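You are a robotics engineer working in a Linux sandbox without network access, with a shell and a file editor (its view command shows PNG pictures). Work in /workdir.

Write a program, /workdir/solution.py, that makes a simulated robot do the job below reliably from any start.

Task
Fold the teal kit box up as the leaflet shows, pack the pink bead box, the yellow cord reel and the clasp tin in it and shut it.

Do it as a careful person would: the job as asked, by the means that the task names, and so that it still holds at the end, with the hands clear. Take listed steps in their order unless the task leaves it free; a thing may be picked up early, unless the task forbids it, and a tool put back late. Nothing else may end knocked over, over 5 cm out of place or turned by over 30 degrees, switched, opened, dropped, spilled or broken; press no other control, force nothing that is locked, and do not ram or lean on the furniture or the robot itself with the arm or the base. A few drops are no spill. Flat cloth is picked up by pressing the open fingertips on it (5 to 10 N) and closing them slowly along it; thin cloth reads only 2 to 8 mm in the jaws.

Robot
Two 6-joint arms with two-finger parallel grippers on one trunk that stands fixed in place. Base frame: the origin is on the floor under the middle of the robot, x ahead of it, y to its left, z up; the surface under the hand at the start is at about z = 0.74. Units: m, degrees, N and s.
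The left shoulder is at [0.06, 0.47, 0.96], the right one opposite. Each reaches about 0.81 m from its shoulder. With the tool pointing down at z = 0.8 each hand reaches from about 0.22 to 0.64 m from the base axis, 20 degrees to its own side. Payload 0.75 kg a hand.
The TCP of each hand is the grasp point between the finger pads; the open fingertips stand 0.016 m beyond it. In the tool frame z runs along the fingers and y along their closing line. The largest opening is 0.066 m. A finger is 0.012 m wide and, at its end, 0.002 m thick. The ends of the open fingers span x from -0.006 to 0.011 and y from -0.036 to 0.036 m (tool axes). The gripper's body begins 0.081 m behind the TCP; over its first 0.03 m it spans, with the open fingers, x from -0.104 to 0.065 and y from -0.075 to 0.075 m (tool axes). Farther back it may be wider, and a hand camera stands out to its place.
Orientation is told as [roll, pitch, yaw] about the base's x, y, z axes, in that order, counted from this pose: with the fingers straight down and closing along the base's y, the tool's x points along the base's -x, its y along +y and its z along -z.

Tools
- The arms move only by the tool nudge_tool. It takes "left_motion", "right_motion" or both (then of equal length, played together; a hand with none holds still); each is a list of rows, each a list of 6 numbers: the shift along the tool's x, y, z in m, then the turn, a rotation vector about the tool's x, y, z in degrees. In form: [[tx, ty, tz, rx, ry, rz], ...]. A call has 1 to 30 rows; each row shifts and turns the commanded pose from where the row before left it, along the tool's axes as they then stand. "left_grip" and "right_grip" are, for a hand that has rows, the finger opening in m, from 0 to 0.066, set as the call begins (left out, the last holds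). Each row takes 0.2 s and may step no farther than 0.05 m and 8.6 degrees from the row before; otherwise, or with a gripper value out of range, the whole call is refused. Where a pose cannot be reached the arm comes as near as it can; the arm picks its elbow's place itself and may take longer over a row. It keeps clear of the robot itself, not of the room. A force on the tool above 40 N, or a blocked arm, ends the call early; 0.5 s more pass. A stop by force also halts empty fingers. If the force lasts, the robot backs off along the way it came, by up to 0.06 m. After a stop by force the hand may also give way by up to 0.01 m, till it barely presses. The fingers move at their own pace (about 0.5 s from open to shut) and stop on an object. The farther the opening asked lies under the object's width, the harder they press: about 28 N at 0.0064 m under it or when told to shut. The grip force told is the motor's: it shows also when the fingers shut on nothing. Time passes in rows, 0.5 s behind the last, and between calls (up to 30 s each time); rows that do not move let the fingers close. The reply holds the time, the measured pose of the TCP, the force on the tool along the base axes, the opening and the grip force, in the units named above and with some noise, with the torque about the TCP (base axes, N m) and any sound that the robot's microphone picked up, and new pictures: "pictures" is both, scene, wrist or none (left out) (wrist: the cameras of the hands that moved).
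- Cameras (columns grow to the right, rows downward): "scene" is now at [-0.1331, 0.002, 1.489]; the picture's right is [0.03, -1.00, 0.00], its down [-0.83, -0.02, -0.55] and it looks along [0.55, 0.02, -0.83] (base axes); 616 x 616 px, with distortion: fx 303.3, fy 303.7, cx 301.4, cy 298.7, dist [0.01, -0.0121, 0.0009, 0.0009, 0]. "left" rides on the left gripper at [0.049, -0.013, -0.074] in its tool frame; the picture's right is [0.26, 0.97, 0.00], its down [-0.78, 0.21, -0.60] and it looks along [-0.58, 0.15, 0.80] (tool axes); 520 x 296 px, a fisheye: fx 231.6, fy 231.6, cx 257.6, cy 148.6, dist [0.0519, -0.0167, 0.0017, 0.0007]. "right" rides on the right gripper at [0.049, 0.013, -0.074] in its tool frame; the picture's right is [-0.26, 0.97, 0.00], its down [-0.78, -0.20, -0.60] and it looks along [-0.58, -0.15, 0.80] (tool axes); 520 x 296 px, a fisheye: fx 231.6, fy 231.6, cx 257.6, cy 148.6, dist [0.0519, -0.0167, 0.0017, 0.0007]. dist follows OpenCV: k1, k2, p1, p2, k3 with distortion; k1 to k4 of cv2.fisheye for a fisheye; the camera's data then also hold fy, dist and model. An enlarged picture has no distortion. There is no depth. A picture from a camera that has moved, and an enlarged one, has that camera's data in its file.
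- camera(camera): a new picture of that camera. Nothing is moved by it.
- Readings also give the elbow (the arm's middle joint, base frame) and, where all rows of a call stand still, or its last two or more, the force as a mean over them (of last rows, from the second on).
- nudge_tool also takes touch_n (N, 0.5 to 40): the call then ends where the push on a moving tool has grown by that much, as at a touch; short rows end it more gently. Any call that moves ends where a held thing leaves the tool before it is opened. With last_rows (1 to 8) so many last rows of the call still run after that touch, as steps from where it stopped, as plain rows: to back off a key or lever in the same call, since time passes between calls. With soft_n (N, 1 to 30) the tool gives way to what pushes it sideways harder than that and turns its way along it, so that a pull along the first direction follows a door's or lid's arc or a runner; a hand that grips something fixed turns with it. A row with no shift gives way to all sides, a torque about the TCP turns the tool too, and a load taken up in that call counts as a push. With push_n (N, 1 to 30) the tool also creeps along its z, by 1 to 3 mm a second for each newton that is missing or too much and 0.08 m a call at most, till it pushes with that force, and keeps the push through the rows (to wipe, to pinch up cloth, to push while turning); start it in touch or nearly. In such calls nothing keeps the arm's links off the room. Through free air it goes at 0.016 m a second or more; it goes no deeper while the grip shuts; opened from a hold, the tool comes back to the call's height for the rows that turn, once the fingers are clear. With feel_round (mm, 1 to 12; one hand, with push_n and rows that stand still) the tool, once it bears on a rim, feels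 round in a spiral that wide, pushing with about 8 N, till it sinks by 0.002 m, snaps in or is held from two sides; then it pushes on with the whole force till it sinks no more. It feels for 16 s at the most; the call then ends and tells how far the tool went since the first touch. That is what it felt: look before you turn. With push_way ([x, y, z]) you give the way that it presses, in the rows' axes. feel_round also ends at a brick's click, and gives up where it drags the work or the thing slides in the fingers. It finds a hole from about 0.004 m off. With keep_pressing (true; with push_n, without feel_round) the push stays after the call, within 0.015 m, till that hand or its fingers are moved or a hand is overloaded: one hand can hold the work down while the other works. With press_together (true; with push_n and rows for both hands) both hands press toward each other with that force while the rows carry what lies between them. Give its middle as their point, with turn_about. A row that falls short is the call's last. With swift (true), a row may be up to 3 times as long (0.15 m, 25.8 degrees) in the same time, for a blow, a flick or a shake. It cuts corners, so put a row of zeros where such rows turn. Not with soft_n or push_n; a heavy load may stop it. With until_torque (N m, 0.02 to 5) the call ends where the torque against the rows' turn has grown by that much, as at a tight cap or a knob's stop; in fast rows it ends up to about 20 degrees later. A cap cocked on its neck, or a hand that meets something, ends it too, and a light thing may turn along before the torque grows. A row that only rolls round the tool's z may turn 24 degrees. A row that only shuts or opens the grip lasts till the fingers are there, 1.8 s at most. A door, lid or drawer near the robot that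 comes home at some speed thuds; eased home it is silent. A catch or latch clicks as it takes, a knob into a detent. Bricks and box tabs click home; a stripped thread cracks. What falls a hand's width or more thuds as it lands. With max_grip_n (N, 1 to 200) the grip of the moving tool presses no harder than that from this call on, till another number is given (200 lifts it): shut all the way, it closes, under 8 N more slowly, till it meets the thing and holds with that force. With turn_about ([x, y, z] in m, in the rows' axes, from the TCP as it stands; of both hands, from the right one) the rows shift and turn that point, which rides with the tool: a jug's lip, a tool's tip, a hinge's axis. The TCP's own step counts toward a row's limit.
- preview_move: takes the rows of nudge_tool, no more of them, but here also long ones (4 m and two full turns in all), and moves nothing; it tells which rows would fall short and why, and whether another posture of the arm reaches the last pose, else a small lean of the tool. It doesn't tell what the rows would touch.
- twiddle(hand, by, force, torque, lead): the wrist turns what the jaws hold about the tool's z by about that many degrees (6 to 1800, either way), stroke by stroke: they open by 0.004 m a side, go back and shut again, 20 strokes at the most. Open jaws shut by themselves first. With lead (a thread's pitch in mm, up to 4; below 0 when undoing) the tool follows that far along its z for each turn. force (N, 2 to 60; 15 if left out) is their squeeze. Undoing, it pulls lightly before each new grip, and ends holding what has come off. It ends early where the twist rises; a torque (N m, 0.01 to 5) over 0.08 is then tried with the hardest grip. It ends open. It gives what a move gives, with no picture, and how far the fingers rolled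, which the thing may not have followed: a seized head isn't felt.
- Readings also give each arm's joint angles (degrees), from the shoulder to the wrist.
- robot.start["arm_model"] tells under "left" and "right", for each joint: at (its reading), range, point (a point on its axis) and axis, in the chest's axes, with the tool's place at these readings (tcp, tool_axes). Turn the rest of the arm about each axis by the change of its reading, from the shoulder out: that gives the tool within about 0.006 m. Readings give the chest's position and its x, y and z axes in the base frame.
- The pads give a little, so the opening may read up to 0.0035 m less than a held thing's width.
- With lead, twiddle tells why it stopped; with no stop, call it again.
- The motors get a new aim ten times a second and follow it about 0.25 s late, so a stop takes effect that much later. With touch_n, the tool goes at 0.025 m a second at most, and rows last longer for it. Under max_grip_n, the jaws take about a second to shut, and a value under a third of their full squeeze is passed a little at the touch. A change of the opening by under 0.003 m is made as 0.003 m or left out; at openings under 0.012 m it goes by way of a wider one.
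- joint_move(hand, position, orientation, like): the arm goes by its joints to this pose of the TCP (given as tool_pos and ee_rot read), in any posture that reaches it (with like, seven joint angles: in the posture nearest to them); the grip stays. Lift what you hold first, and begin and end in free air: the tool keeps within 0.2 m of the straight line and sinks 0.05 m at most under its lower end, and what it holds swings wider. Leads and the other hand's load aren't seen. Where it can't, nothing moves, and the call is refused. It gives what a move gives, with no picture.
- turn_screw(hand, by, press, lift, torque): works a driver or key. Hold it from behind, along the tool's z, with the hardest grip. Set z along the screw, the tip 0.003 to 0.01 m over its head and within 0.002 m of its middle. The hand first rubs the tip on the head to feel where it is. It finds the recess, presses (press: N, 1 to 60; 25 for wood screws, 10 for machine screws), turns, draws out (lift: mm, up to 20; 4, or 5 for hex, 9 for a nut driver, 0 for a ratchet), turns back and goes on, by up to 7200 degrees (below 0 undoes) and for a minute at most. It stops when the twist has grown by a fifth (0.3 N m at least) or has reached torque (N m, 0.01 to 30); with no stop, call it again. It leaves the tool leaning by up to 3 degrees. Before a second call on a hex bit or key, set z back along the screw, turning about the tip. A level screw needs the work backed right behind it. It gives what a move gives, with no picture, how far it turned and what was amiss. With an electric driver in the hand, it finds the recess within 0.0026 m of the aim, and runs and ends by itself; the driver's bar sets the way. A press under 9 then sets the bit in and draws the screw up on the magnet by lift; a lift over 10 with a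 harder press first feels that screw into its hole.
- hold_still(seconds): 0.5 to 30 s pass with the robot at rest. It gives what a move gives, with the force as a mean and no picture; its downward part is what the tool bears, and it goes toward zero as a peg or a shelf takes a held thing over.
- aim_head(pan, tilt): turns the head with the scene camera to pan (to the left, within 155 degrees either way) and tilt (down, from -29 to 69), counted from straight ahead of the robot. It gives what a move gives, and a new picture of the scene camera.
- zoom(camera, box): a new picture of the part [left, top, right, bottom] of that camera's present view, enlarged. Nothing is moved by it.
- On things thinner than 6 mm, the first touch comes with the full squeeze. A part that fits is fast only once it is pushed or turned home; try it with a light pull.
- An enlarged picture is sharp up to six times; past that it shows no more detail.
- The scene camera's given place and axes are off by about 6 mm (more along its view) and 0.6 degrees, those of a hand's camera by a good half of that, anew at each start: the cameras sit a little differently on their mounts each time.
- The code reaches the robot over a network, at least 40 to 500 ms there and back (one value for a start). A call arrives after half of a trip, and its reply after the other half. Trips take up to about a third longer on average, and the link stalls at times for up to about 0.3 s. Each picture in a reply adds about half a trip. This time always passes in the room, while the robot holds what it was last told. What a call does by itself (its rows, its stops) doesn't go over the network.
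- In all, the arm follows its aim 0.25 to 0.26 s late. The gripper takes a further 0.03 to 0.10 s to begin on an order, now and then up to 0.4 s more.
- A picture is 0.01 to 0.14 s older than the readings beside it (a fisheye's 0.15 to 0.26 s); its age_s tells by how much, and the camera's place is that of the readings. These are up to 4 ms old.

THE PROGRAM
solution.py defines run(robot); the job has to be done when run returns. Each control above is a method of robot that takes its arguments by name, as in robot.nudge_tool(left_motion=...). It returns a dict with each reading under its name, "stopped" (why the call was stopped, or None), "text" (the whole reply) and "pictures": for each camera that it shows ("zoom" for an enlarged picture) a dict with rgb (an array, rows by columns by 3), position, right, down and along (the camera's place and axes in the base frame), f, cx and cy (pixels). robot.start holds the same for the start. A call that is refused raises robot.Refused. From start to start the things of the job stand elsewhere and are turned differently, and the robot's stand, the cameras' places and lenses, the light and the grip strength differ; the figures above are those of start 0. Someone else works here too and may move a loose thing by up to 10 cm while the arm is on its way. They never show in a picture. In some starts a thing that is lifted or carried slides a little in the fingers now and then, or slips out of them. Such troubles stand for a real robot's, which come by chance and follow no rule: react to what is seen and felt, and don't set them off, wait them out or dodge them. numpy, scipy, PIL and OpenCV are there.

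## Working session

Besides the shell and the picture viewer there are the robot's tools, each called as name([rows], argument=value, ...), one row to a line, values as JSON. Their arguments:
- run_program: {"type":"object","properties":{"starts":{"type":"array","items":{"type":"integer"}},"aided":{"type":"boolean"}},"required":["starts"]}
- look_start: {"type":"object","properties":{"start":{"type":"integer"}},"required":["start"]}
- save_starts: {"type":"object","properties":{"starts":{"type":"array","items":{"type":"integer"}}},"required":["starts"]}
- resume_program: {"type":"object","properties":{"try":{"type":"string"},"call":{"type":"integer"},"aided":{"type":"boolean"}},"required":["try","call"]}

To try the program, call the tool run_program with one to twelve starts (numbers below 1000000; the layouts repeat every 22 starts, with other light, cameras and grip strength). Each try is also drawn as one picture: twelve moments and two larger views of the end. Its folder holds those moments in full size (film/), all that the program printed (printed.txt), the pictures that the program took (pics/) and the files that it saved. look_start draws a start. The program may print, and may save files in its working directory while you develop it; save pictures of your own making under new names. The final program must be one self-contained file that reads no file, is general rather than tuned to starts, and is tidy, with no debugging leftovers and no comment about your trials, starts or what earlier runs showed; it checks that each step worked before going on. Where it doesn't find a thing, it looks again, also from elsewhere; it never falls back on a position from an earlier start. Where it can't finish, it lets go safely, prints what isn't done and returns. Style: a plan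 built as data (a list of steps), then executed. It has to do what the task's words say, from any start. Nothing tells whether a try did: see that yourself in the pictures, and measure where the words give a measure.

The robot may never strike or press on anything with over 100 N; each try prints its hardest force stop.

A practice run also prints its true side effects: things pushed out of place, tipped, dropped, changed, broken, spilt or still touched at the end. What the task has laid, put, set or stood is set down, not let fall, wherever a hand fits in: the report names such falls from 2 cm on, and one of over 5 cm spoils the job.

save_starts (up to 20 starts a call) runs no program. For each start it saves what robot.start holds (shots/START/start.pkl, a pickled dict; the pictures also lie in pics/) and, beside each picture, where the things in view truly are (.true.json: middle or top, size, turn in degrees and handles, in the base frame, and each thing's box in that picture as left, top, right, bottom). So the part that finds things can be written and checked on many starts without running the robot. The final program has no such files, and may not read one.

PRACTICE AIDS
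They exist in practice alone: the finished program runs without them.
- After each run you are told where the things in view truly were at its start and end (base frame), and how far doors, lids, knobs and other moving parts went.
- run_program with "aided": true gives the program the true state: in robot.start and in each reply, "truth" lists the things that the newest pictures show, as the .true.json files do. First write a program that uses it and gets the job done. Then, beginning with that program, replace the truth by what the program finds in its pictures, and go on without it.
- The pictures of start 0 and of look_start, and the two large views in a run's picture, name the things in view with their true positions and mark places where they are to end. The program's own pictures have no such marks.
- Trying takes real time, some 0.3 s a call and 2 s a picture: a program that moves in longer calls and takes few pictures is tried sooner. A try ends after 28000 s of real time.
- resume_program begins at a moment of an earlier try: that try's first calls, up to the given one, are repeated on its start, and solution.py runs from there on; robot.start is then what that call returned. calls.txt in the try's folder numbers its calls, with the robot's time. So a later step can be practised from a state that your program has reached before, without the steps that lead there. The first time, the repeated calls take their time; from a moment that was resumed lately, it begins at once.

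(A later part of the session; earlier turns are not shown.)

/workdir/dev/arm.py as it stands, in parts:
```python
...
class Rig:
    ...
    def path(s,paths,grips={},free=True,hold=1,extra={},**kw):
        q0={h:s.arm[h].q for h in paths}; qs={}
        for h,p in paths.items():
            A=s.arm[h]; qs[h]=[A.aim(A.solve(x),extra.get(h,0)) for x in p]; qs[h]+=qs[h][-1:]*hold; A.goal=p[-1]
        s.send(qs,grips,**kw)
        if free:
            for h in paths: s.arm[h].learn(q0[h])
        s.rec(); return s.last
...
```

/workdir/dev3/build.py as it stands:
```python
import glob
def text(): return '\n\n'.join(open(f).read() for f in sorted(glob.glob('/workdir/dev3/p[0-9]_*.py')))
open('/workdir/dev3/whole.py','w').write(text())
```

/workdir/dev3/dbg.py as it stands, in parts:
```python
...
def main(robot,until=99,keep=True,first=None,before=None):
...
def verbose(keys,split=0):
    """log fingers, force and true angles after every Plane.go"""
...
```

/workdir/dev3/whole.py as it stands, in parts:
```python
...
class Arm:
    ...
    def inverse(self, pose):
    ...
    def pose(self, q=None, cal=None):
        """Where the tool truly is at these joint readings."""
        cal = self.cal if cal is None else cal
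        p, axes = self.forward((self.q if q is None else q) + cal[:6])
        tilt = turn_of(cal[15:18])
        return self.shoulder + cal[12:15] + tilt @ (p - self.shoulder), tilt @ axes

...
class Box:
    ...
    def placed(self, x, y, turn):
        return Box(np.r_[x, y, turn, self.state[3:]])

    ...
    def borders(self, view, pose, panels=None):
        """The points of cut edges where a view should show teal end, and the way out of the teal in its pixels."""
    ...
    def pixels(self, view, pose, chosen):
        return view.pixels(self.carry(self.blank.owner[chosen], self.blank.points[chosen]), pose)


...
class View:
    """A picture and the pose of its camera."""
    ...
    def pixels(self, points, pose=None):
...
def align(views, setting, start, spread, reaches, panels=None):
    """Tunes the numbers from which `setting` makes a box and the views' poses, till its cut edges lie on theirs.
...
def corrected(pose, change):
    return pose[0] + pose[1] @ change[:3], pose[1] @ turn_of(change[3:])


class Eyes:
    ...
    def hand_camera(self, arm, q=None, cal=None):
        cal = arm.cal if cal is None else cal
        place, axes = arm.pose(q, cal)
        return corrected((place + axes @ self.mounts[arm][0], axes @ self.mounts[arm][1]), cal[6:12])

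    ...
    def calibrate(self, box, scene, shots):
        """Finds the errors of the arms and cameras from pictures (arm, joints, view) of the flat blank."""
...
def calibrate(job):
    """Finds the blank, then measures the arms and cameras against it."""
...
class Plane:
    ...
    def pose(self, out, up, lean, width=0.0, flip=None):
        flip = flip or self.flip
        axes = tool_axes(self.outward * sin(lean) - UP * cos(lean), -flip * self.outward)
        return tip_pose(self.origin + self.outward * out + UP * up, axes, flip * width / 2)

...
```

```bash
cd /workdir && sed -n 228,243p runs/079_start12/calls.txt | tr '\n' ';'; echo; sed -n 30,42p runs/079_start12/log.txt | cut -c1-150; sed -n 238,253p runs/079_start2/calls.txt | tr '\n' ';'; echo; sed -n 258,274p runs/079_start4/calls.txt | tr '\n' ';'; echo; sed -n 712,731p runs/079_start2/calls.txt | tr '\n' ';'; echo; cat runs/079_start7/log.txt | cut -c1-130 | head -70
```

```text
228 359.8 s camera;229 361.5 s hold_still;230 361.8 s zoom;231 363.4 s nudge_tool;232 365.4 s joint_move;233 366.5 s joint_move;234 366.9 s zoom;235 367.3 s camera;236 369.4 s nudge_tool;237 370.8 s nudge_tool;238 371.8 s nudge_tool;239 376.9 s nudge_tool;240 378.4 s nudge_tool;241 379.4 s nudge_tool;242 381.0 s nudge_tool;243 382.8 s nudge_tool;
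   look 86/76 #196 [383.9  90.4   2. ] err [ 3.9 -5.8 -0.6] fs=25(24)
   look 86/71 #208 [383.3  88.9   2.6] err [ 3.9 -5.7 -0.4] fs=38(37)
   look 92/71 #229 [383.9  89.3   2.6] err [ 3.9 -5.7 -0.7] fs=67(66)
## done: fold the far side up
=== 4 fold the near side up #230 t=362 real=217
   look 91 #231 [383.9  89.4   2.6] err [ 3.9 -5.6 -0.7]
   look 76/80 #236 [383.8  89.3   2.6] err [ 3.8 -5.7 -0.7] ns=1(0)
    > #242 stopped in row 1 (left hand): the force on the tool passed its limit at 40 N (the readings are from after the stop); the commanded
## trouble (fold the near side up): stopped in row 1 (left hand): the force on the tool passed its limit at 40 N (the readings are from after the stop
   find #248 [385.3  88.9   3.3] err [ 3.3 -5.9 -0.7]
   look 91 #249 [385.2  88.8   3.3] err [ 3.1 -6.  -0.7] ns=9
   slide left want [9.7 1.2] got [10.6  1.3] right want [-5.2  0.8] got [-8.1 -1.3] goal [385.2  88.8]
   find #268 [389.2  88.    0.3] err [ 3.1 -5.7 -1.1]
238 340.6 s zoom;239 340.9 s camera;240 342.4 s hold_still;241 342.7 s zoom;242 344.1 s nudge_tool;243 346.0 s joint_move;244 347.1 s joint_move;245 347.3 s zoom;246 347.6 s camera;247 349.5 s nudge_tool;248 350.8 s nudge_tool;249 351.8 s nudge_tool;250 359.5 s nudge_tool;251 360.4 s nudge_tool;252 361.9 s nudge_tool;253 363.6 s nudge_tool;
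258 351.0 s nudge_tool;259 352.4 s nudge_tool;260 353.7 s nudge_tool;261 355.0 s nudge_tool;262 356.2 s joint_move;263 356.3 s zoom;264 356.6 s camera;265 358.4 s nudge_tool;266 359.5 s nudge_tool;267 360.5 s nudge_tool;268 361.8 s nudge_tool;269 362.6 s nudge_tool;270 370.3 s nudge_tool;271 371.6 s nudge_tool;272 372.5 s nudge_tool;273 373.9 s nudge_tool;274 375.6 s nudge_tool;
712 1028.8 s nudge_tool;713 1030.3 s nudge_tool;714 1032.0 s joint_move;715 1032.2 s zoom;716 1032.5 s camera;717 1034.5 s nudge_tool;718 1035.8 s nudge_tool;719 1036.7 s nudge_tool;720 1037.8 s nudge_tool;721 1039.3 s nudge_tool;722 1040.8 s nudge_tool;723 1042.3 s nudge_tool;724 1043.4 s nudge_tool;725 1045.0 s nudge_tool;726 1046.1 s nudge_tool;727 1047.5 s nudge_tool;728 1048.9 s nudge_tool;729 1049.9 s nudge_tool;730 1051.6 s nudge_tool;731 1053.1 s nudge_tool;
=== 0 find and measure the blank #3 t=2 real=2
   find #8 [479.2  42.6   1.6] err [-13.8   6.9   0.2]
   find #70 [479.3  42.6   1.6] err [-13.7   6.8   0.2]
   cal #70 [494.7  40.7   1.5] err [1.7 5.  0.2]
   fits [12.1 40.  54.7 87.1] bounds 292.0 664.0 [-192.  232.]
## done: find and measure the blank
=== 1 clear the work area #72 t=73 real=61
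   items #73 box [448. 304.] err [3. 4.] z10 1deg reel [688. 306.] err [0. 7.] z10 tin [ 392. -450.] err [4. 9.] z9
   way left [354.   0.] [532. 376.] 354
   items #79 box [444. 306.] err [-1.  6.] z10 1deg
   items #90 box [536. 374.] err [2. 5.] z10 1deg
## done: clear the work area
=== 2 loosen the inner wall #91 t=100 real=81
   look 88 #92 [494.8  40.6   1.5] err [1.8 4.9 0.2]
   slide left want [-85.6  49.4] got [-88.6  52.4] right want [-92.2  49.5] got [-94.9  48.2] goal [494.8  40.6]
   find #112 [406.8  89.1  -0.4] err [1.8 4.9 0.3]
   look 88/49 #116 [406.6  89.   -0.3] err [1.8 4.6 0.2] iw=2(-0)
   look 87/47 #128 [409.6  85.4  -0.5] err [1.8 4.6 0.1] iw=4(3)
   look 87/49 #140 [412.3  77.7  -1.1] err [1.9 4.7 0.1] iw=4(4)
   look 87/48 #152 [415.4  73.5  -1.3] err [2.  4.7 0.2] iw=8(6)
   look 88/47 #165 [414.   81.1  -1. ] err [2.2 4.7 0.2] iw=13(13)
   look 87/47 #177 [409.8  84.1  -0.5] err [2.  4.7 0. ] iw=21(20)
## done: loosen the inner wall
=== 3 fold the far side up #178 t=220 real=151
   look 87 #179 [409.8  84.1  -0.5] err [2.  4.7 0. ]
   look 87/77 #184 [409.7  84.2  -0.4] err [1.9 4.8 0.1] fs=-0(0)
   look 88/75 #196 [409.8  84.6  -0.2] err [1.8 4.6 0.5] fs=7(8)
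   look 90/71 #209 [394.   89.2   2.2] err [1.8 4.4 0.2] fs=25(22)
   slide left want [12.6  0.8] got [15.2  2.7] right want [2.4 0.6] got [ 4.  -0.7] goal [394.   89.2]
   find #231 [403.1  88.5   1. ] err [2.1 4.8 0.3]
   look 89/42 #235 [402.8  88.5   1.1] err [1.6 4.7 0.4] fs=25(22)
   look 89/68 #248 [395.3  89.1   2.7] err [1.9 4.5 0.4] fs=36(34)
   slide left want [11.5  1. ] got [12.7  2.1] right want [-0.9  0.7] got [-2.   1.1] goal [395.3  89.1]
   find #269 [398.   89.4   1.2] err [2.  4.7 0.5]
   slide left want [8.3 0.6] got [11.8  3.3] right want [2.9 0.5] got [ 3.  -1.4] goal [398.   89.4]
   find #289 [403.3  89.2   0.8] err [2.3 4.5 0.2]
   look 88/42 #293 [403.1  89.4   0.9] err [1.9 4.6 0.2] fs=38(34)
   look 92/69 #315 [399.   90.8   1.5] err [2.2 4.6 0.2] fs=70(68)
## done: fold the far side up
=== 4 fold the near side up #316 t=395 real=251
   look 92 #317 [399.   90.8   1.5] err [2.2 4.6 0.1]
   look 75/81 #322 [399.   90.7   1.5] err [2.2 4.5 0.2] ns=0(0)
   look 73/78 #333 [402.6  88.9   2.1] err [2.4 4.7 0.1] ns=7(7)
   look 74/76 #345 [409.5  87.2   2.5] err [2.1 4.6 0.2] ns=20(20)
   look 78/74 #357 [420.   84.9   2.6] err [2.2 4.3 0.2] ns=26(26)
   look 79/76 #370 [419.7  86.9   3.6] err [2.3 4.5 0. ] ns=34(33)
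   look 76/76 #387 [426.4  85.3   4. ] err [2.2 4.5 0.1] ns=34(34)
   look 77/75 #402 [425.1  86.1   5.2] err [2.1 4.5 0.1] ns=35(35)
   look 76/75 #419 [428.8  83.8   5.7] err [2.6 4.6 0.1] ns=36(36)
   look 78/75 #435 [431.9  84.3   5.8] err [2.1 4.5 0.1] ns=37(37)
   look 77/75 #452 [435.3  84.6   6.2] err [2.3 4.6 0.3] ns=38(38)
   look 71/76 #475 [432.4  85.6   6.4] err [2.2 4.6 0.3] ns=61(62)
   look 76/78 #496 [435.8  85.4   6.1] err [2.8 4.4 0.1] ns=68(68)
   look 77/80 #518 [433.3  84.1   6.7] err [2.3 4.3 0.2] ns=73(74)
## trouble (fold the near side up): the near side springs back to 73 degrees
   find #524 [433.5  84.3   6.7] err [2.5 4.3 0. ]
   look 97 #525 [433.3  84.2   6.7] err [2.3 4.2 0. ] ns=73
   slide left want [-25.6   5.8] got [-26.9   6.4] right want [-55.8   4.2] got [-56.2   1.7] goal [433.3  84.2]
   find #546 [402.4  90.3   2.2] err [2.4 4.6 0.2]
   look 89/40 #550 [402.4  90.3   2.2] err [2.4 4.5 0.2] ns=73(73)
   look 81/77 #571 [423.3  84.3   0.1] err [2.1 4.5 0.1] ns=76(76)
## done: fold the near side up
=== 5 set the far side upright #572 t=692 real=400
   look 80 #573 [423.1  84.2   0.1] err [1.9 4.4 0.1] fs=68(66)
   look 87 #582 [422.6  83.4   0.1] err [2.  4.4 0.2]
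   look 81/50 #595 [419.2  83.    1. ] err [2.  4.8 0.3] fs=82(81) ffe=-18(-0) fbe=-18(-0)
   look 84/57 #610 [414.6  83.4   2.5] err [2.  4.8 0.2] fs=85(86) ffe=-18(-9) fbe=-18(-10)
   look 83/57 #624 [413.2  83.5   3. ] err [1.8 4.7 0.2] fs=87(88) ffe=-18(-12) fbe=-18(-13)
   look 94 #628 [412.   81.3   3.1] err [2.  4.5 0.4] ffe=-18(-12) fbe=-12
## done: set the far side upright
```

```bash
cd /workdir && python3 dev3/build.py && cat > solution.py <<'E'
import sys; sys.path.insert(0,'/workdir/dev3')
import dbg
def run(robot):
    dbg.W.ATTEMPTS=1; dbg.verbose(['left side','right side'])
    dbg.main(robot,until=5)
E
sed -n 70,140p runs/079_start7/log.txt | cut -c1-120 | grep -v "^## done"
```

```text
=== 6 fold the front ears in #629 t=764 real=437
   look 97 #630 [411.9  81.2   3.1] err [1.9 4.5 0.4] ffe=-12(-12)
   look 97 #631 [412.1  81.2   3. ] err [2.1 4.5 0.4] nfe=-1(-1)
   look 86 #638 [413.9  83.6   2.9] err [2.1 4.4 0.3]
   look 83/58 #654 [413.7  83.5   2.9] err [2.1 4.7 0.1] fs=87(86)
   look 87/62 #656 [413.7  83.5   2.9] err [2.1 4.7 0.1] ffe=83(84)
   look 75/53 #671 [413.4  83.2   3. ] err [2.  4.6 0. ] ns=76(76)
   look 78/50 #673 [413.4  83.2   3. ] err [2.  4.6 0. ] nfe=86(84)
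=== 7 fold the back ears in #678 t=824 real=474
   look 98 #679 [411.3  80.4   3. ] err [2.3 4.7 0.4] fbe=-14
   look 98 #680 [411.3  80.4   3. ] err [2.3 4.6 0.4] nbe=-1
   slide left want [ -4.6 -28.4] got [ -7.  -31.6] right want [-18.3 -28.7] got [-20.1 -30.9] goal [411.3  80.4]
   find #698 [402.5  50.2   0.5] err [ 1.5  4.5 -0.2]
   look 88 #705 [402.4  50.5   0.5] err [2.  4.9 0.2]
   look 84/58 #719 [401.1  51.3   0.5] err [1.9 4.7 0.3] fs=86(85)
   look 87/58 #721 [401.   51.3   0.5] err [1.8 4.7 0.3] fbe=86(86)
   look 79/55 #737 [400.7  51.8   0.5] err [2.1 4.8 0.3] ns=78(77)
   look 79/60 #739 [400.6  51.7   0.5] err [2.  4.7 0.3] nbe=90(88)
=== 8 check that the work area is clear #744 t=908 real=523
   items #745 box [536. 374.] err [2. 5.] z10 1deg reel [688. 306.] err [0. 7.] z10 tin [ 392. -450.] err [4. 9.] z9
=== 9 fold the front wall up and lock the inner wall #746 t=910 real=525
   look 78 #754 [393.9  53.3   1.2] err [1.5 4.7 0.2] ns=92(91)
   look 75/48 #762 [396.8  53.2   0.8] err [1.6 4.4 0.2] fw=3(4) wt=8(-1) iw=14(20)
## trouble (fold the front wall up and lock the inner wall): the front wall did not come up
   find #770 [402.2  53.4   0.9] err [2.2 4.7 0.2] wt=8(-1) iw=14(20)
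   look 78 #777 [403.6  53.7   1. ] err [2.  4.7 0.2] wt=8(-1) ns=89(89)
   look 76/50 #786 [403.8  53.4   1. ] err [2.2 4.8 0. ] fw=3(5) wt=8(0) iw=15(20)
## trouble (fold the front wall up and lock the inner wall): the front wall did not come up
   find #794 [407.4  53.7   0.8] err [2.4 4.5 0.1] wt=8(0) iw=15(20)
   look 77 #802 [407.5  54.1   0.9] err [ 2.1  4.7 -0.1] wt=8(0) ns=89(89)
   look 75/55 #809 [408.4  53.    0.8] err [2.6 4.8 0.1] fw=41(42) wt=8(1) iw=17(21)
    > #826 heard: click, click
   look 95 #834 [408.1  53.    1.4] err [2.1 4.8 0.1] fw=93(90) wt=90(80) iw=90(99)
=== 10 fold the far wing up #835 t=1045 real=608
   look 91 #836 [408.2  53.    1.4] err [2.2 4.8 0.1] wt=90(80) iw=90(99)
   look 91/39 #840 [408.   52.9   1.4] err [1.6 4.5 0.4] fw=2(0)
   look 93/46 #851 [408.3  52.9   0.7] err [1.9 4.5 0.3] fw=3(1)
   look 94/43 #863 [405.3  51.7  -0.4] err [1.8 4.6 0.2] fw=15(13)
   look 92/40 #874 [402.6  50.6  -1.5] err [2.  4.2 0.2] wt=90(80) fw=31(33)
   look 90/46 #889 [401.6  48.7  -2.2] err [2.  4.3 0.1] wt=90(80) fw=54(56)
   look 91/56 #907 [399.9  48.7  -2.5] err [1.9 4.6 0.2] wt=90(80) fw=70(71)
   look 91/55 #930 [398.   50.2  -2.9] err [2.1 4.8 0.2] wt=90(80) fw=87(88)
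   slide left want [7.3 1.8] got [8.7 1.7] right want [20.2  1.5] got [21.5 -0.1] goal [398.   50.2]
   find #952 [410.3  52.1  -0.8] err [2.3 4.9 0.5] wt=90(80) iw=90(99)
   look 94/44 #956 [410.4  52.   -0.8] err [2.  4.6 0.1] wt=90(80) fw=88(88)
   look 91/55 #978 [404.5  53.8  -1.4] err [2.  4.7 0.1] wt=90(80) fw=91(91)
=== 11 fold the near wing up #979 t=1232 real=703
   look 91 #980 [404.5  53.9  -1.4] err [1.9 4.8 0.1] wt=90(80)
   look 76/68 #985 [404.5  54.3  -1.4] err [2.  5.1 0. ] wt=90(80) nw=1(1)
   look 76/65 #995 [405.3  54.7  -1.4] err [1.9 5.3 0.3] wt=90(80) nw=12(12)
   look 74/65 #1006 [408.5  56.5  -1.4] err [1.8 5.2 0.3] wt=90(80) nw=32(32)
   look 68/65 #1024 [414.1  59.5  -1. ] err [1.9 5.7 0.4] wt=90(80) nw=66(66)
   look 68/60 #1047 [417.7  56.7  -0.4] err [2.  5.5 0.2] wt=90(80) nw=86(85)
   look 67/60 #1068 [418.9  55.1  -0.3] err [2.1 5.2 0.3] wt=90(80) nw=88(88)
=== 12 fold the flap up #1069 t=1340 real=758
   look 71 #1070 [418.8  54.2  -0.3] err [2.1 4.3 0.3] wt=90(80)
   slide left want [-12.9  -2.2] got [-16.2  -1.1] right want [-11.7  -2.2] got [-14.7  -3.4] goal [418.8  54.2]
   find #1093 [405.6  52.   -0.6] err [1.5 4.8 0.1] wt=90(80) iw=90(99)
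   look 91/61 #1097 [405.5  52.   -0.6] err [1.9 4.6 0.5] wt=90(80) iw=90(99) flap=-2(1)
   look 89/61 #1109 [407.3  54.1  -0.4] err [2.  5.2 0.3] wt=90(80) iw=90(99) flap=10(10)
   look 90/51 #1122 [408.4  56.3  -0.3] err [1.7 5.1 0.3] wt=90(80) iw=90(99) flap=32(29)
   look 89/48 #1143 [410.   61.7  -0.3] err [1.7 4.6 0.4] wt=90(80) flap=70(68)
=== 13 fold the back wall up #1144 t=1435 real=810
```

resume_program(try="079_start7", call=315, aided=true)

```text
start 7: the program ran to its end; ended at 619 s after 181 calls; force stops 0; side effects: none; picture: runs/082_start7/film.png
truly, at the start (base frame, m): teal kit box middle [0.493, 0.036, 0.741], turned -179.0 degrees; pink bead box middle [0.445, 0.3, 0.75], turned 83.0 degrees; teal kit box inside top [0.493, 0.034, 0.743], turned -179.0 degrees; yellow cord reel middle [0.688, 0.299, 0.75], turned 67.0 degrees; clasp tin middle [0.388, -0.459, 0.749], turned -107.0 degrees; teal kit box right lid wing middle [0.396, -0.191, 0.741], turned to 0.0 degrees (shut 90.0, open 0.0); teal kit box right back ear middle [0.383, -0.079, 0.741], turned to 0.0 degrees (shut 90.0, open 0.0); teal kit box lid middle [0.498, -0.186, 0.741], turned to 0.0 degrees (shut 90.0, open 0.0); teal kit box back wall middle [0.496, -0.078, 0.741], turned to -0.0 degrees (shut 90.0, open 0.0); teal kit box right front ear middle [0.377, 0.146, 0.741], turned to -0.0 degrees (shut 90.0, open 0.0); teal kit box inner wall middle [0.489, 0.208, 0.741], turned to -0.0 degrees (shut 90.0, open 0.0); teal kit box wall top middle [0.489, 0.179, 0.741], turned to -0.0 degrees (shut 90.0, open 0.0); teal kit box lid flap middle [0.501, -0.289, 0.741], turned to 0.0 degrees (shut 90.0, open 0.0); teal kit box front wall middle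 [0.49, 0.149, 0.741], turned to -0.0 degrees (shut 90.0, open 0.0); teal kit box right side middle [0.38, 0.033, 0.741], turned to -0.0 degrees (shut 90.0, open 0.0); teal kit box left lid wing middle [0.601, -0.187, 0.741], turned to 0.0 degrees (shut 90.0, open 0.0)
truly, at the end (base frame, m): teal kit box middle [0.416, 0.082, 0.742], turned -174.0 degrees; pink bead box middle [0.534, 0.369, 0.75], turned 83.0 degrees; teal kit box inside top [0.416, 0.08, 0.743], turned -174.0 degrees; yellow cord reel middle [0.688, 0.299, 0.75], turned 67.0 degrees; clasp tin middle [0.388, -0.459, 0.749], turned -107.0 degrees; teal kit box right side middle [0.325, 0.072, 0.768], turned to 77.5 degrees (shut 90.0, open 0.0); teal kit box right front ear middle [0.312, 0.183, 0.767], turned to -0.8 degrees (shut 90.0, open 0.0); teal kit box front wall middle [0.404, 0.194, 0.742], turned to 0.2 degrees (shut 90.0, open 0.0); teal kit box wall top middle [0.401, 0.224, 0.742], turned to 0.4 degrees (shut 90.0, open 0.0); teal kit box inner wall middle [0.398, 0.252, 0.751], turned to 19.2 degrees (shut 90.0, open 0.0); teal kit box right back ear middle [0.336, -0.04, 0.767], turned to -0.8 degrees (shut 90.0, open 0.0); teal kit box left side middle [0.513, 0.092, 0.766], turned to 66.1 degrees (shut 90.0, open 0.0); teal kit box left front ear middle [0.501, 0.204, 0.766], turned to -0.1 degrees (shut 90.0, open 0.0); teal kit box back wall middle [0.429, -0.031, 0.742], turned to -0.0 degrees (shut 90.0, open 0.0); teal kit box left back ear middle [0.525, -0.02, 0.766], turned to -0.1 degrees (shut 90.0, open 0.0); teal kit box right lid wing middle [0.339, -0.153, 0.742], turned to 0.3 degrees (shut 90.0, open 0.0)
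truly, parts that move: teal kit box right lid wing turns from 90 (shut) to 0 (open) degrees: 0 at the start, 0 to 0.3 on the way, 0.3 at the end; teal kit box right back ear turns from 90 (shut) to 0 (open) degrees: 0 at the start, -6.8 to 0.3 on the way, -0.8 at the end; teal kit box lid turns from 90 (shut) to 0 (open) degrees: 0 at the start, -0.1 to 0.1 on the way, -0 at the end; teal kit box back wall turns from 90 (shut) to 0 (open) degrees: -0 at the start, -0 to 0.3 on the way, -0 at the end; teal kit box right front ear turns from 90 (shut) to 0 (open) degrees: -0 at the start, -6.7 to 0.2 on the way, -0.8 at the end; teal kit box inner wall turns from 90 (shut) to 0 (open) degrees: -0 at the start, -0 to 49.5 on the way, 19.2 at the end; teal kit box wall top turns from 90 (shut) to 0 (open) degrees: -0 at the start, -0 to 14.8 on the way, 0.4 at the end; teal kit box lid flap turns from 90 (shut) to 0 (open) degrees: 0 at the start, 0 to 0.1 on the way, 0.1 at the end
```

```bash
cd /workdir && cut -c1-135 runs/082_start7/log.txt | sed 's/  */ /g' | head -75
```

```text
resumed /workdir/runs/079_start7/job_0316.pkl
=== 4 fold the near side up #2 t=397 real=1
 look 92 #3 [399. 90.8 1.5] err [2.2 4.6 0.1]
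 look 75/81 #8 [399. 90.6 1.5] err [2.2 4.4 0.2] ns=0(0)
 #12 aim [-7.8 3. ] f1=[-9.4 4.7] f2=[56.5 1. ] a=-3 w=66 F=[0. 1.] ls=68 rs=0 [-170.5 1. ]
 #13 aim [-7.8 3. ] f1=[-6.9 -3.1] f2=[59. -6.3] a=-3 w=66 F=[-1. 4.] ls=68 rs=0 [-170.5 2. ]
 #14 aim [-7.8 3. ] f1=[-5. -2.3] f2=[46.8 19. ] a=22 w=56 F=[ 9. 24.] ls=68 rs=28 [-170.6 2. ]
 #15 aim [-7.8 3. ] f1=[-5.7 -2.2] f2=[48.6 20.5] a=23 w=59 F=[ 1. 14.] ls=68 rs=8 [-171.5 2. ]
 #16 aim [-7.8 3. ] f1=[-7.6 -2.3] f2=[52.2 22.6] a=23 w=65 F=[ 0. 10.] ls=68 rs=8 [-172.5 2. ]
 #17 aim [-7.8 41.6] f1=[-6.1 29. ] f2=[54.3 54.6] a=23 w=66 F=[ 1. -2.] ls=68 rs=8 [-172.5 1. ]
 look 73/78 #20 [401.1 89.5 1.8] err [2.3 4.7 0.2] ns=8(8)
 #23 aim [-8. 3.] f1=[-8.7 1. ] f2=[57. 1.] a=0 w=66 F=[2. 2.] ls=68 rs=8 [-170.3 1. ]
 #24 aim [-8. 3.] f1=[-7.2 -3.2] f2=[58.5 -2.9] a=0 w=66 F=[1. 8.] ls=68 rs=8 [-170.3 2. ]
 #25 aim [-8. 3.] f1=[-5.8 -1.2] f2=[33.8 33.1] a=41 w=52 F=[12. 25.] ls=68 rs=51 [-172.3 2. ]
 #26 aim [-8. 3.] f1=[-7.5 -0.8] f2=[34. 36.1] a=42 w=56 F=[4. 8.] ls=68 rs=21 [-174.3 2. ]
 #27 aim [-8. 3.] f1=[-10.2 -1.2] f2=[37.8 41.4] a=42 w=64 F=[ 1. 14.] ls=68 rs=21 [-177.3 2. ]
 #28 aim [-8. 47.3] f1=[-8.6 36. ] f2=[40.5 80. ] a=42 w=66 F=[-3. -2.] ls=68 rs=21 [-177.3 1. ]
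 look 73/76 #31 [407.6 87.5 2.1] err [2.4 4.7 0.1] ns=21(21)
 #34 aim [-10.9 3. ] f1=[-10.8 3.4] f2=[55.2 3.5] a=0 w=66 F=[1. 2.] ls=68 rs=21 [-170.8 1. ]
 #35 aim [-10.9 3. ] f1=[-8.7 -3.1] f2=[57.3 -2.5] a=1 w=66 F=[1. 6.] ls=68 rs=21 [-170.8 1. ]
 #36 aim [-10.9 3. ] f1=[-7.6 -1.4] f2=[27.6 28.5] a=40 w=46 F=[11. 26.] ls=68 rs=61 [-177.8 2. ]
 #37 aim [-10.9 3. ] f1=[-9.3 -1.3] f2=[27. 31.2] a=42 w=49 F=[ 8. 17.] ls=68 rs=56 [-179.8 2. ]
 #38 aim [-10.9 3. ] f1=[-11. -1.] f2=[31.3 36.7] a=42 w=57 F=[-2. 9.] ls=68 rs=28 [-181.7 2. ]
 #39 aim [-10.9 3. ] f1=[-13.1 -1.2] f2=[35.7 41.5] a=41 w=65 F=[-5. 10.] ls=68 rs=28 [-183.7 2. ]
 #40 aim [-10.9 56.5] f1=[-9.1 46.4] f2=[40.1 89.9] a=42 w=66 F=[-2. -2.] ls=68 rs=28 [-182.7 1. ]
 look 78/76 #43 [419.5 83.4 2.4] err [2.1 4.4 0.3] ns=28(28)
 #47 aim [-13.2 3. ] f1=[-13.1 1.7] f2=[52.6 1.7] a=0 w=66 F=[-0. 2.] ls=68 rs=28 [-170.9 1. ]
 #48 aim [-13.2 3. ] f1=[-11.5 -3.5] f2=[53.9 -3.2] a=0 w=65 F=[ 0. 15.] ls=68 rs=28 [-170.9 2. ]
 #49 aim [-13.2 3. ] f1=[-14.8 -3.5] f2=[51.2 -3.2] a=0 w=66 F=[-5. 9.] ls=68 rs=28 [-175.4 2. ]
 #50 aim [-13.2 3. ] f1=[-10. -1.4] f2=[22.5 26.3] a=40 w=43 F=[11. 26.] ls=68 rs=70 [-179.4 2. ]
 #51 aim [-13.2 3. ] f1=[-10.9 -1.1] f2=[23.3 29.5] a=42 w=46 F=[ 6. 12.] ls=68 rs=66 [-181.4 2. ]
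 #52 aim [-13.2 3. ] f1=[-12.6 -1.2] f2=[28.3 35. ] a=42 w=55 F=[-2. 9.] ls=68 rs=34 [-182.3 2. ]
 #53 aim [-13.2 3. ] f1=[-14.6 -1.1] f2=[33.9 41.3] a=41 w=64 F=[-4. 11.] ls=68 rs=34 [-184.3 2. ]
 #54 aim [-13.2 60. ] f1=[-9. 47.1] f2=[39.8 91.1] a=42 w=66 F=[ 1. -2.] ls=68 rs=34 [-183.3 2. ]
 look 79/78 #57 [418.8 85.7 3.2] err [2.2 4.3 0.2] ns=34(34)
 #59 aim [-15.9 3. ] f1=[-16.7 3.3] f2=[49. 3.4] a=0 w=66 F=[1. 1.] ls=68 rs=34 [-170.7 2. ]
 #60 aim [-15.9 3. ] f1=[-15.4 -3.6] f2=[50. -3.3] a=0 w=65 F=[1. 9.] ls=68 rs=34 [-170.7 1. ]
 #61 aim [-15.9 3. ] f1=[-16. -3.2] f2=[50. -3.1] a=0 w=66 F=[-5. 7.] ls=67 rs=34 [-173.6 2. ]
 #62 aim [-15.9 3. ] f1=[-12.1 -2.7] f2=[38.9 12.6] a=17 w=53 F=[ 8. 17.] ls=67 rs=46 [-173.6 2. ]
 #63 aim [-15.9 3. ] f1=[-13.6 -1.8] f2=[28.7 23.6] a=31 w=49 F=[ 9. 18.] ls=67 rs=63 [-176.6 2. ]
 #64 aim [-15.9 3. ] f1=[-13.5 -0.8] f2=[20.9 29. ] a=41 w=46 F=[ 9. 18.] ls=67 rs=72 [-179.5 2. ]
 #65 aim [-15.9 3. ] f1=[-15.9 -1.2] f2=[17. 27.6] a=41 w=44 F=[12. 22.] ls=67 rs=68 [-186.3 2. ]
 #66 aim [-15.9 3. ] f1=[-17. -0.7] f2=[19.2 30.8] a=41 w=48 F=[-2. 8.] ls=67 rs=56 [-188.3 2. ]
 #67 aim [-15.9 3. ] f1=[-18.7 -1.1] f2=[23.6 35.8] a=41 w=56 F=[-4. 8.] ls=67 rs=36 [-189.2 2. ]
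 #68 aim [-15.9 3. ] f1=[-19.5 -1.1] f2=[29.8 41.4] a=41 w=65 F=[-4. 8.] ls=67 rs=36 [-190.2 2. ]
 #69 aim [-15.9 62.7] f1=[-14.8 58.8] f2=[ 34.2 103. ] a=42 w=66 F=[-0. -2.] ls=67 rs=36 [-189.3 1. ]
 look 77/77 #72 [424.5 86.6 3.5] err [2.3 4.4 0.2] ns=36(36)
 #74 aim [-17. 3.] f1=[-16.7 3.2] f2=[49.3 3.1] a=-0 w=66 F=[2. 1.] ls=67 rs=36 [-170.9 1. ]
 #75 aim [-17. 3.] f1=[-15.7 -3.7] f2=[50. -3.4] a=0 w=66 F=[ 0. 15.] ls=67 rs=36 [-170.9 2. ]
 #76 aim [-17. 3.] f1=[-17.8 -3.3] f2=[48.2 -3.2] a=0 w=66 F=[-5. 9.] ls=67 rs=36 [-176.7 1. ]
 #77 aim [-17. 3.] f1=[-13.1 -2.6] f2=[38. 12.7] a=17 w=53 F=[ 7. 14.] ls=67 rs=46 [-174.7 2. ]
 #78 aim [-17. 3.] f1=[-14.2 -1.7] f2=[26.8 22.8] a=31 w=48 F=[10. 20.] ls=67 rs=61 [-179.6 2. ]
 #79 aim [-17. 3.] f1=[-14.7 -0.8] f2=[18.6 28. ] a=41 w=44 F=[11. 19.] ls=67 rs=70 [-183.5 2. ]
 #80 aim [-17. 3.] f1=[-16.6 -1.2] f2=[16. 27.4] a=41 w=43 F=[11. 21.] ls=67 rs=68 [-187.4 2. ]
 #81 aim [-17. 3.] f1=[-17.6 -0.9] f2=[18.6 30.6] a=41 w=48 F=[-1. 10.] ls=67 rs=55 [-189.3 2. ]
 #82 aim [-17. 3.] f1=[-19.4 -1.1] f2=[23. 35.7] a=41 w=56 F=[-4. 10.] ls=67 rs=36 [-190.3 2. ]
 #83 aim [-17. 3.] f1=[-20.3 -1.2] f2=[29.1 41.2] a=41 w=65 F=[-5. 8.] ls=67 rs=36 [-191.2 2. ]
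 #84 aim [-17. 63.5] f1=[-14.6 59.4] f2=[ 34.4 103.5] a=42 w=66 F=[ 0. -2.] ls=67 rs=36 [-190.3 1. ]
 look 77/76 #87 [425.7 86.9 4. ] err [2.1 4.5 0.3] ns=37(36)
 #91 aim [-17.4 3. ] f1=[-17.2 3.3] f2=[48.8 3.1] a=-0 w=66 F=[1. 2.] ls=67 rs=36 [-170.7 1. ]
 #92 aim [-17.4 3. ] f1=[-14.5 -3.5] f2=[51.5 -3.1] a=0 w=66 F=[0. 6.] ls=67 rs=36 [-170.7 2. ]
 #93 aim [-17.4 3. ] f1=[-19.8 -3.3] f2=[46.2 -3.4] a=-0 w=66 F=[-7. 7.] ls=67 rs=36 [-178.7 2. ]
 #94 aim [-17.4 3. ] f1=[-14. -2.4] f2=[35.7 12.4] a=17 w=52 F=[ 6. 12.] ls=67 rs=47 [-176.8 2. ]
 #95 aim [-17.4 3. ] f1=[-15.4 -2.1] f2=[24.2 21.2] a=30 w=46 F=[10. 21.] ls=67 rs=62 [-182.6 2. ]
 #96 aim [-17.4 3. ] f1=[-16.2 -1. ] f2=[16.7 27.3] a=41 w=43 F=[10. 18.] ls=67 rs=72 [-184.6 2. ]
 #97 aim [-17.4 3. ] f1=[-18.1 -0.8] f2=[13.7 26.9] a=41 w=42 F=[11. 20.] ls=67 rs=71 [-188.4 2. ]
 #98 aim [-17.4 3. ] f1=[-19.7 -0.9] f2=[15.1 29. ] a=41 w=46 F=[-0. 7.] ls=67 rs=66 [-189.4 1. ]
 #99 aim [-17.4 3. ] f1=[-21.4 -1.1] f2=[20.2 34.7] a=41 w=55 F=[-4. 9.] ls=67 rs=38 [-191.3 2. ]
 #100 aim [-17.4 3. ] f1=[-22.4 -1.2] f2=[27.3 40.8] a=40 w=65 F=[-5. 10.] ls=67 rs=38 [-192.3 2. ]
 #101 aim [-17.4 63.8] f1=[-18.1 60.6] f2=[ 31.2 104.4] a=42 w=66 F=[-0. -1.] ls=67 rs=38 [-191.3 1. ]
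 look 78/76 #104 [426.7 87.7 4.9] err [2.3 4.5 0.1] ns=38(38)
 #106 aim [-18.2 3. ] f1=[-18.6 4. ] f2=[47.4 3.7] a=-0 w=66 F=[2. 1.] ls=67 rs=38 [-170.8 1. ]
 #107 aim [-18.2 3. ] f1=[-17.2 -3.7] f2=[48.5 -3.5] a=0 w=66 F=[0. 6.] ls=67 rs=38 [-170.8 2. ]
 #108 aim [-18.2 3. ] f1=[-21.2 -3.3] f2=[44.8 -3.3] a=0 w=66 F=[-7. 9.] ls=67 rs=38 [-177. 2.]
 #109 aim [-18.2 3. ] f1=[-14.6 -2.5] f2=[35. 12.3] a=17 w=52 F=[ 5. 10.] ls=67 rs=50 [-175. 1.]
```

```bash
cd /workdir && ls runs/079_start7/pics | head -12 | tr '\n' ' '; cat runs/079_start7/pics/$(ls runs/079_start7/pics | grep -E "left.json|right.json" | sed -n 4p) | head -c 900; echo; cat tmp/tr.py; cat tmp/res.py; for d in runs/079_*; do echo $d $(grep fits $d/log.txt | cut -c1-40); done
```

```text
000_left.json 000_left.png 000_right.json 000_right.png 000_scene.json 000_scene.png 001_scene.json 001_scene.png 005_zoom.json 005_zoom.png 006_zoom.json 006_zoom.png {"position": [0.4944, 0.1326, 0.9248], "right": [0.2573, -0.9663, -0.0023], "down": [-0.7767, -0.2083, 0.5945], "along": [-0.575, -0.1511, -0.8041], "f": 231.6, "cx": 257.6, "cy": 148.6, "fy": 231.6, "dist": [0.0519, -0.0167, 0.0017, 0.0007], "model": "fisheye", "age_s": 0.228}
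import sys,glob,pickle,time; sys.path.insert(0,'/workdir/dev3')
from whole import *
np.set_printoptions(precision=1,suppress=True,linewidth=200)
def load(f):
    st,moved,vs,truth=pickle.load(open(f,'rb')); views=[]
    for raw,pose,focal,centre,fish in vs:
        v=View(dict(rgb=raw,right=pose[1][:,0],down=pose[1][:,1],along=pose[1][:,2],position=pose[0]/1000,f=focal[0],fy=focal[1],cx=centre[0],cy=centre[1],dist=fish,model='fisheye' if fish is not None else None)); v.raw=raw; views.append(v)
    return Box(st),moved,views,truth
def track(box,moved,views):
    e=Eyes.__new__(Eyes); e.scene=lambda *a:views[0]; e.wrist=lambda a:views[1]
    return e.track(box,moved,len(views)>1)
def draw(boxes,views,out='/workdir/tmp/a.png'):
    ims=[]
    for v in views:
        im=np.ascontiguousarray(v.raw[...,::-1]).copy()
        for b,c in zip(boxes,[(0,0,255),(0,255,255)]):
            ch,_=b.borders(v,v.pose)
            for p in b.pixels(v,v.pose,ch): cv2.circle(im,tuple(np.int32(p.round())),1,c,-1)
        ims.append(im)
    H=max(i.shape[0] for i in ims); cv2.imwrite(out,np.hstack([np.pad(i,((0,H-i.shape[0]),(0,0),(0,0))) for i in ims]))
if __name__=='__main__':
    f=glob.glob(f'/workdir/runs/{sys.argv[1]}*/tr_{int(sys.argv[2]):04d}.pkl')[0]; box,moved,views,truth=load(f); t=time.time()
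    r=track(box,moved,views); print(moved,'\n',{n:round(r[n]) for n in NAMES[1:]},r.state[:3],'\n',truth,time.time()-t); draw([r],views)
import sys; sys.path.insert(0,'/workdir/tmp')
from tr import *
def overlay(box,v,panels,scale=5,pad=12,pose=None):
    pose=pose or v.pose
    ch,n=box.borders(v,pose,[NAMES.index(p) for p in panels]); px=box.pixels(v,pose,ch); f,g=v.edges(px,n,3)
    lo=np.maximum(px.min(0)-pad,0).astype(int); hi=(px.max(0)+pad).astype(int)
    im=cv2.resize(np.uint8(np.clip(v.raw[lo[1]:hi[1],lo[0]:hi[0],::-1]*1.3,0,255)),None,fx=scale,fy=scale,interpolation=cv2.INTER_CUBIC)
    for p,q,ok in zip(px,f,g):
        cv2.circle(im,tuple(np.int32((p-lo+.5)*scale)),2,(0,0,255),-1)
        if ok: cv2.circle(im,tuple(np.int32((q-lo+.5)*scale)),1,(0,255,255),-1)
    return im
def side(ims):
    H=max(i.shape[0] for i in ims); return np.hstack([np.pad(i,((0,H-i.shape[0]),(0,4),(0,0))) for i in ims])
if __name__=='__main__':
    box,moved,views,truth=load(glob.glob(f'/workdir/runs/{sys.argv[1]}*/tr_{int(sys.argv[2]):04d}.pkl')[0]); r=track(box,moved,views)
    t=r.folded({k:a for k,a in truth[1].items() if k in NAMES})
    cv2.imwrite('tmp/a.png',side([overlay(t,v,sys.argv[3].split(','),int(s)) for v,s in zip(views,sys.argv[4].split(','))]))
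runs/079_start1 fits [21. 37.9 50. 83. ] bounds 234
runs/079_start12 fits [43.8 52.4 61.1 85.5] bounds 224
runs/079_start19 fits [30. 47.7 52.5 85.6] bounds 212
runs/079_start2 fits [45.8 56.3 62.1 85. ] bounds 244
runs/079_start4 fits [37.9 50.9 60.9 80.3] bounds 260
runs/079_start5 fits [45. 59.5 65.9 84.7] bounds 302
runs/079_start6 fits [49.9 64.7 69.7 92.2] bounds 306
runs/079_start7 fits [12.1 40. 54.7 87.1] bounds 292
```

```bash
cd /workdir && cat > tmp/cal.py <<'E'
"""offline calibration of a recorded run"""
import sys,glob,json,pickle,io,time; sys.path.insert(0,'/workdir/dev3'); sys.path.insert(0,'/workdir/tmp')
import whole as W
from whole import *
from PIL import Image
np.set_printoptions(precision=1,suppress=True,linewidth=200)
class U(pickle.Unpickler):
    def persistent_load(s,k): return None
def pic(f):
    d=json.load(open(f)); d['rgb']=np.array(Image.open(f[:-4]+'png').convert('RGB')); v=View(d); v.raw=d['rgb']; return v
def load(run):
    js=sorted(glob.glob(run+'/job_*.pkl')); job=U(io.BytesIO(pickle.load(open(js[1],'rb'))[3])).load(); last=int(js[1][-8:-4])
    fs=sorted(glob.glob(run+'/pics/*.json')); shots=[]; scene=None
    for f in fs:
        n,k=f.split('/')[-1][:-5].split('_'); n=int(n)
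        if n>=last or n==0: continue
        if k in('left','right'):
            if len(shots)==28: shots=[]; scene=z
            a=job.rig.arms[k]; v=pic(f); m=job.eyes.mounts[a]; R=v.pose[1]@m[1].T; p=v.pose[0]-R@m[0]
            if not shots: scene=z
            shots.append((a,a.inverse((p,R)),v))
        elif k=='zoom': z=pic(f)
    return job,scene,shots
def overlay(box,v,pose):
    im=np.ascontiguousarray(v.raw[...,::-1]).copy(); ch,_=box.borders(v,pose)
    for p in box.pixels(v,pose,ch): cv2.circle(im,tuple(np.int32(p.round())),1,(0,0,255),-1)
    return im
def rough(job,scene):
    return job.box.placed(*align([scene],lambda p:(job.box.placed(*p),[scene.pose]),job.box.state[:3]+[-8,0,0],np.array([20,20,5.]),(20,10,5,3))[0])
if __name__=='__main__':
    job,scene,shots=load(glob.glob('runs/'+sys.argv[1])[0]); t=time.time()
    old=[a.cal.copy() for a in job.arms]; box,fits=job.eyes.calibrate(rough(job,scene),scene,shots); print(time.time()-t,box.state[:3],(fits*100).round())
    for a,o in zip(job.arms,old): print(a.name,a.cal,'\n    ',o)
    w=np.argsort(fits[1:])[:4]; ims=[overlay(box,shots[i][2],job.eyes.hand_camera(*shots[i][:2])) for i in w]
    cv2.imwrite('tmp/a.png',np.vstack([np.hstack(ims[:2]),np.hstack(ims[2:])]))
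E
python3 tmp/cal.py 079_start7
```

```text
2.0024352073669434 [494.7  41.    1.6] [87. 62. 14. 38. 50. 52. 49. 57. 39. 28. 46. 36. 46. 73. 28. 67. 65. 65. 67. 41. 57. 79. 57. 51. 50. 38. 40.]
left [ -0.4   1.6  -1.4  -1.8   1.5  -0.3  -0.9   5.8 -11.3   0.    0.4   0.3  -2.1  -2.   -6.1  -0.2  -0.6   0.1] 
     [ -0.4   1.7  -1.2  -1.7   1.4  -0.2  -1.    5.5 -10.7  -0.1   0.4   0.3  -2.1  -1.9  -5.3  -0.3  -0.7   0.1]
right [-0.8  1.7 -1.1  2.7 -0.3 -0.9  2.9  2.2 -2.  -0.3 -0.3 -0.3  0.3  1.   1.3  0.9 -0.  -0.1] 
     [-0.8  1.5 -1.   2.8 -0.3 -1.1  2.2  1.  -0.8 -0.2 -0.2 -0.2  0.4  1.   1.7  0.8 -0.1 -0.1]
```

View /workdir/tmp/a.png

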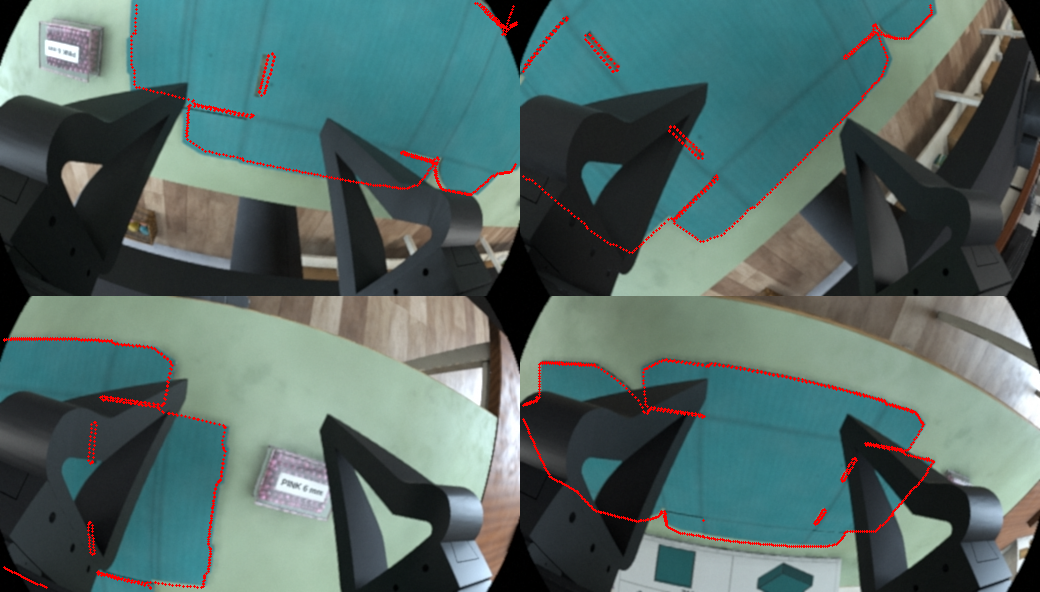

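```bash
cd /workdir && cat > tmp/fing.py <<'E'
import sys; sys.path.insert(0,'/workdir/tmp')
from cal import *
ims=[]
for run in sorted(glob.glob('runs/079_*'))[:8]:
    job,scene,shots=load(run); row=[]
    for a in job.arms:
        st=np.array([v.rgb for b,_,v in shots if b is a]); im=np.sort(st[...,1],0)[-2]
        L=job.eyes.lenses[a]; m=job.eyes.mounts[a]
        for side in(-33,33):
            pts=np.array([[x,side+np.sign(side)*t,16] for x in(-2,10) for t in(0,2)])
            p0=L.pixels(pts,m); p1=L.pixels(pts,corrected(m,a.cal[6:12])); c=p0.mean(0).round().astype(int); R=22; s=3
            cr=cv2.cvtColor(cv2.resize(np.uint8(np.clip(im[c[1]-R:c[1]+R,c[0]-R:c[0]+R],0,255)),None,fx=s,fy=s,interpolation=cv2.INTER_CUBIC),cv2.COLOR_GRAY2BGR)
            for P,col in((p0,(0,0,255)),(p1,(0,255,0))):
                for p in P: cv2.circle(cr,tuple(np.int32((p-c+R+.5)*s)),2,col,-1)
            row.append(cr)
        print(run[-7:],a.name,a.cal[6:15])
    ims.append(np.vstack(row))
cv2.imwrite('tmp/a.png',np.hstack(ims))
E
python3 tmp/fing.py
```

```text
_start1 left [ 0.7  5.4 -5.8  0.2  0.2  0.1  1.5 -2.1 -4.8]
_start1 right [ 1.8  2.7 -2.8 -0.4  0.2  0.1 -0.5  2.7  1.5]
start12 left [-3.1  0.3  3.3  0.2 -0.2 -0.2 -2.  -0.2 -0.3]
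start12 right [ 1.5  2.4  1.3 -0.1  0.2  0.   1.9 -1.   1.2]
start19 left [ 0.9 -1.1 -1.  -0.1  0.  -0.   1.9  0.1 -3.2]
start19 right [ 1.8  0.4  0.  -0.2  0.1  0.  -3.7 -1.2 -0.3]
_start2 left [ 2.9 -2.2  1.4  0.1  0.1  0.1 -0.6  0.4  0.6]
_start2 right [ 2.8 -1.  -1.  -0.1  0.2  0.1  0.   0.4  0.7]
_start4 left [ 0.8  0.2  4.5 -0.2 -0.1 -0.1  2.2 -0.7 -0.2]
_start4 right [ 1.2  2.6 -0.2 -0.3  0.2  0.2 -1.3 -0.9 -0.6]
_start5 left [ 0.2  2.8 -1.2 -0.3 -0.2 -0.2  2.1 -0.8  0. ]
_start5 right [ 0.5  0.9  5.6 -0.   0.2  0.2 -1.3 -1.3  2.2]
_start6 left [ 2.1  0.1  0.8 -0.5  0.2  0.1  1.5 -0.   0.7]
_start6 right [-3.6 -5.3 -7.5 -0.2  0.2  0.3 -0.5 -1.8 -0.6]
_start7 left [ -1.    5.5 -10.7  -0.1   0.4   0.3  -2.1  -1.9  -5.3]
_start7 right [ 2.2  1.  -0.8 -0.2 -0.2 -0.2  0.4  1.   1.7]
```

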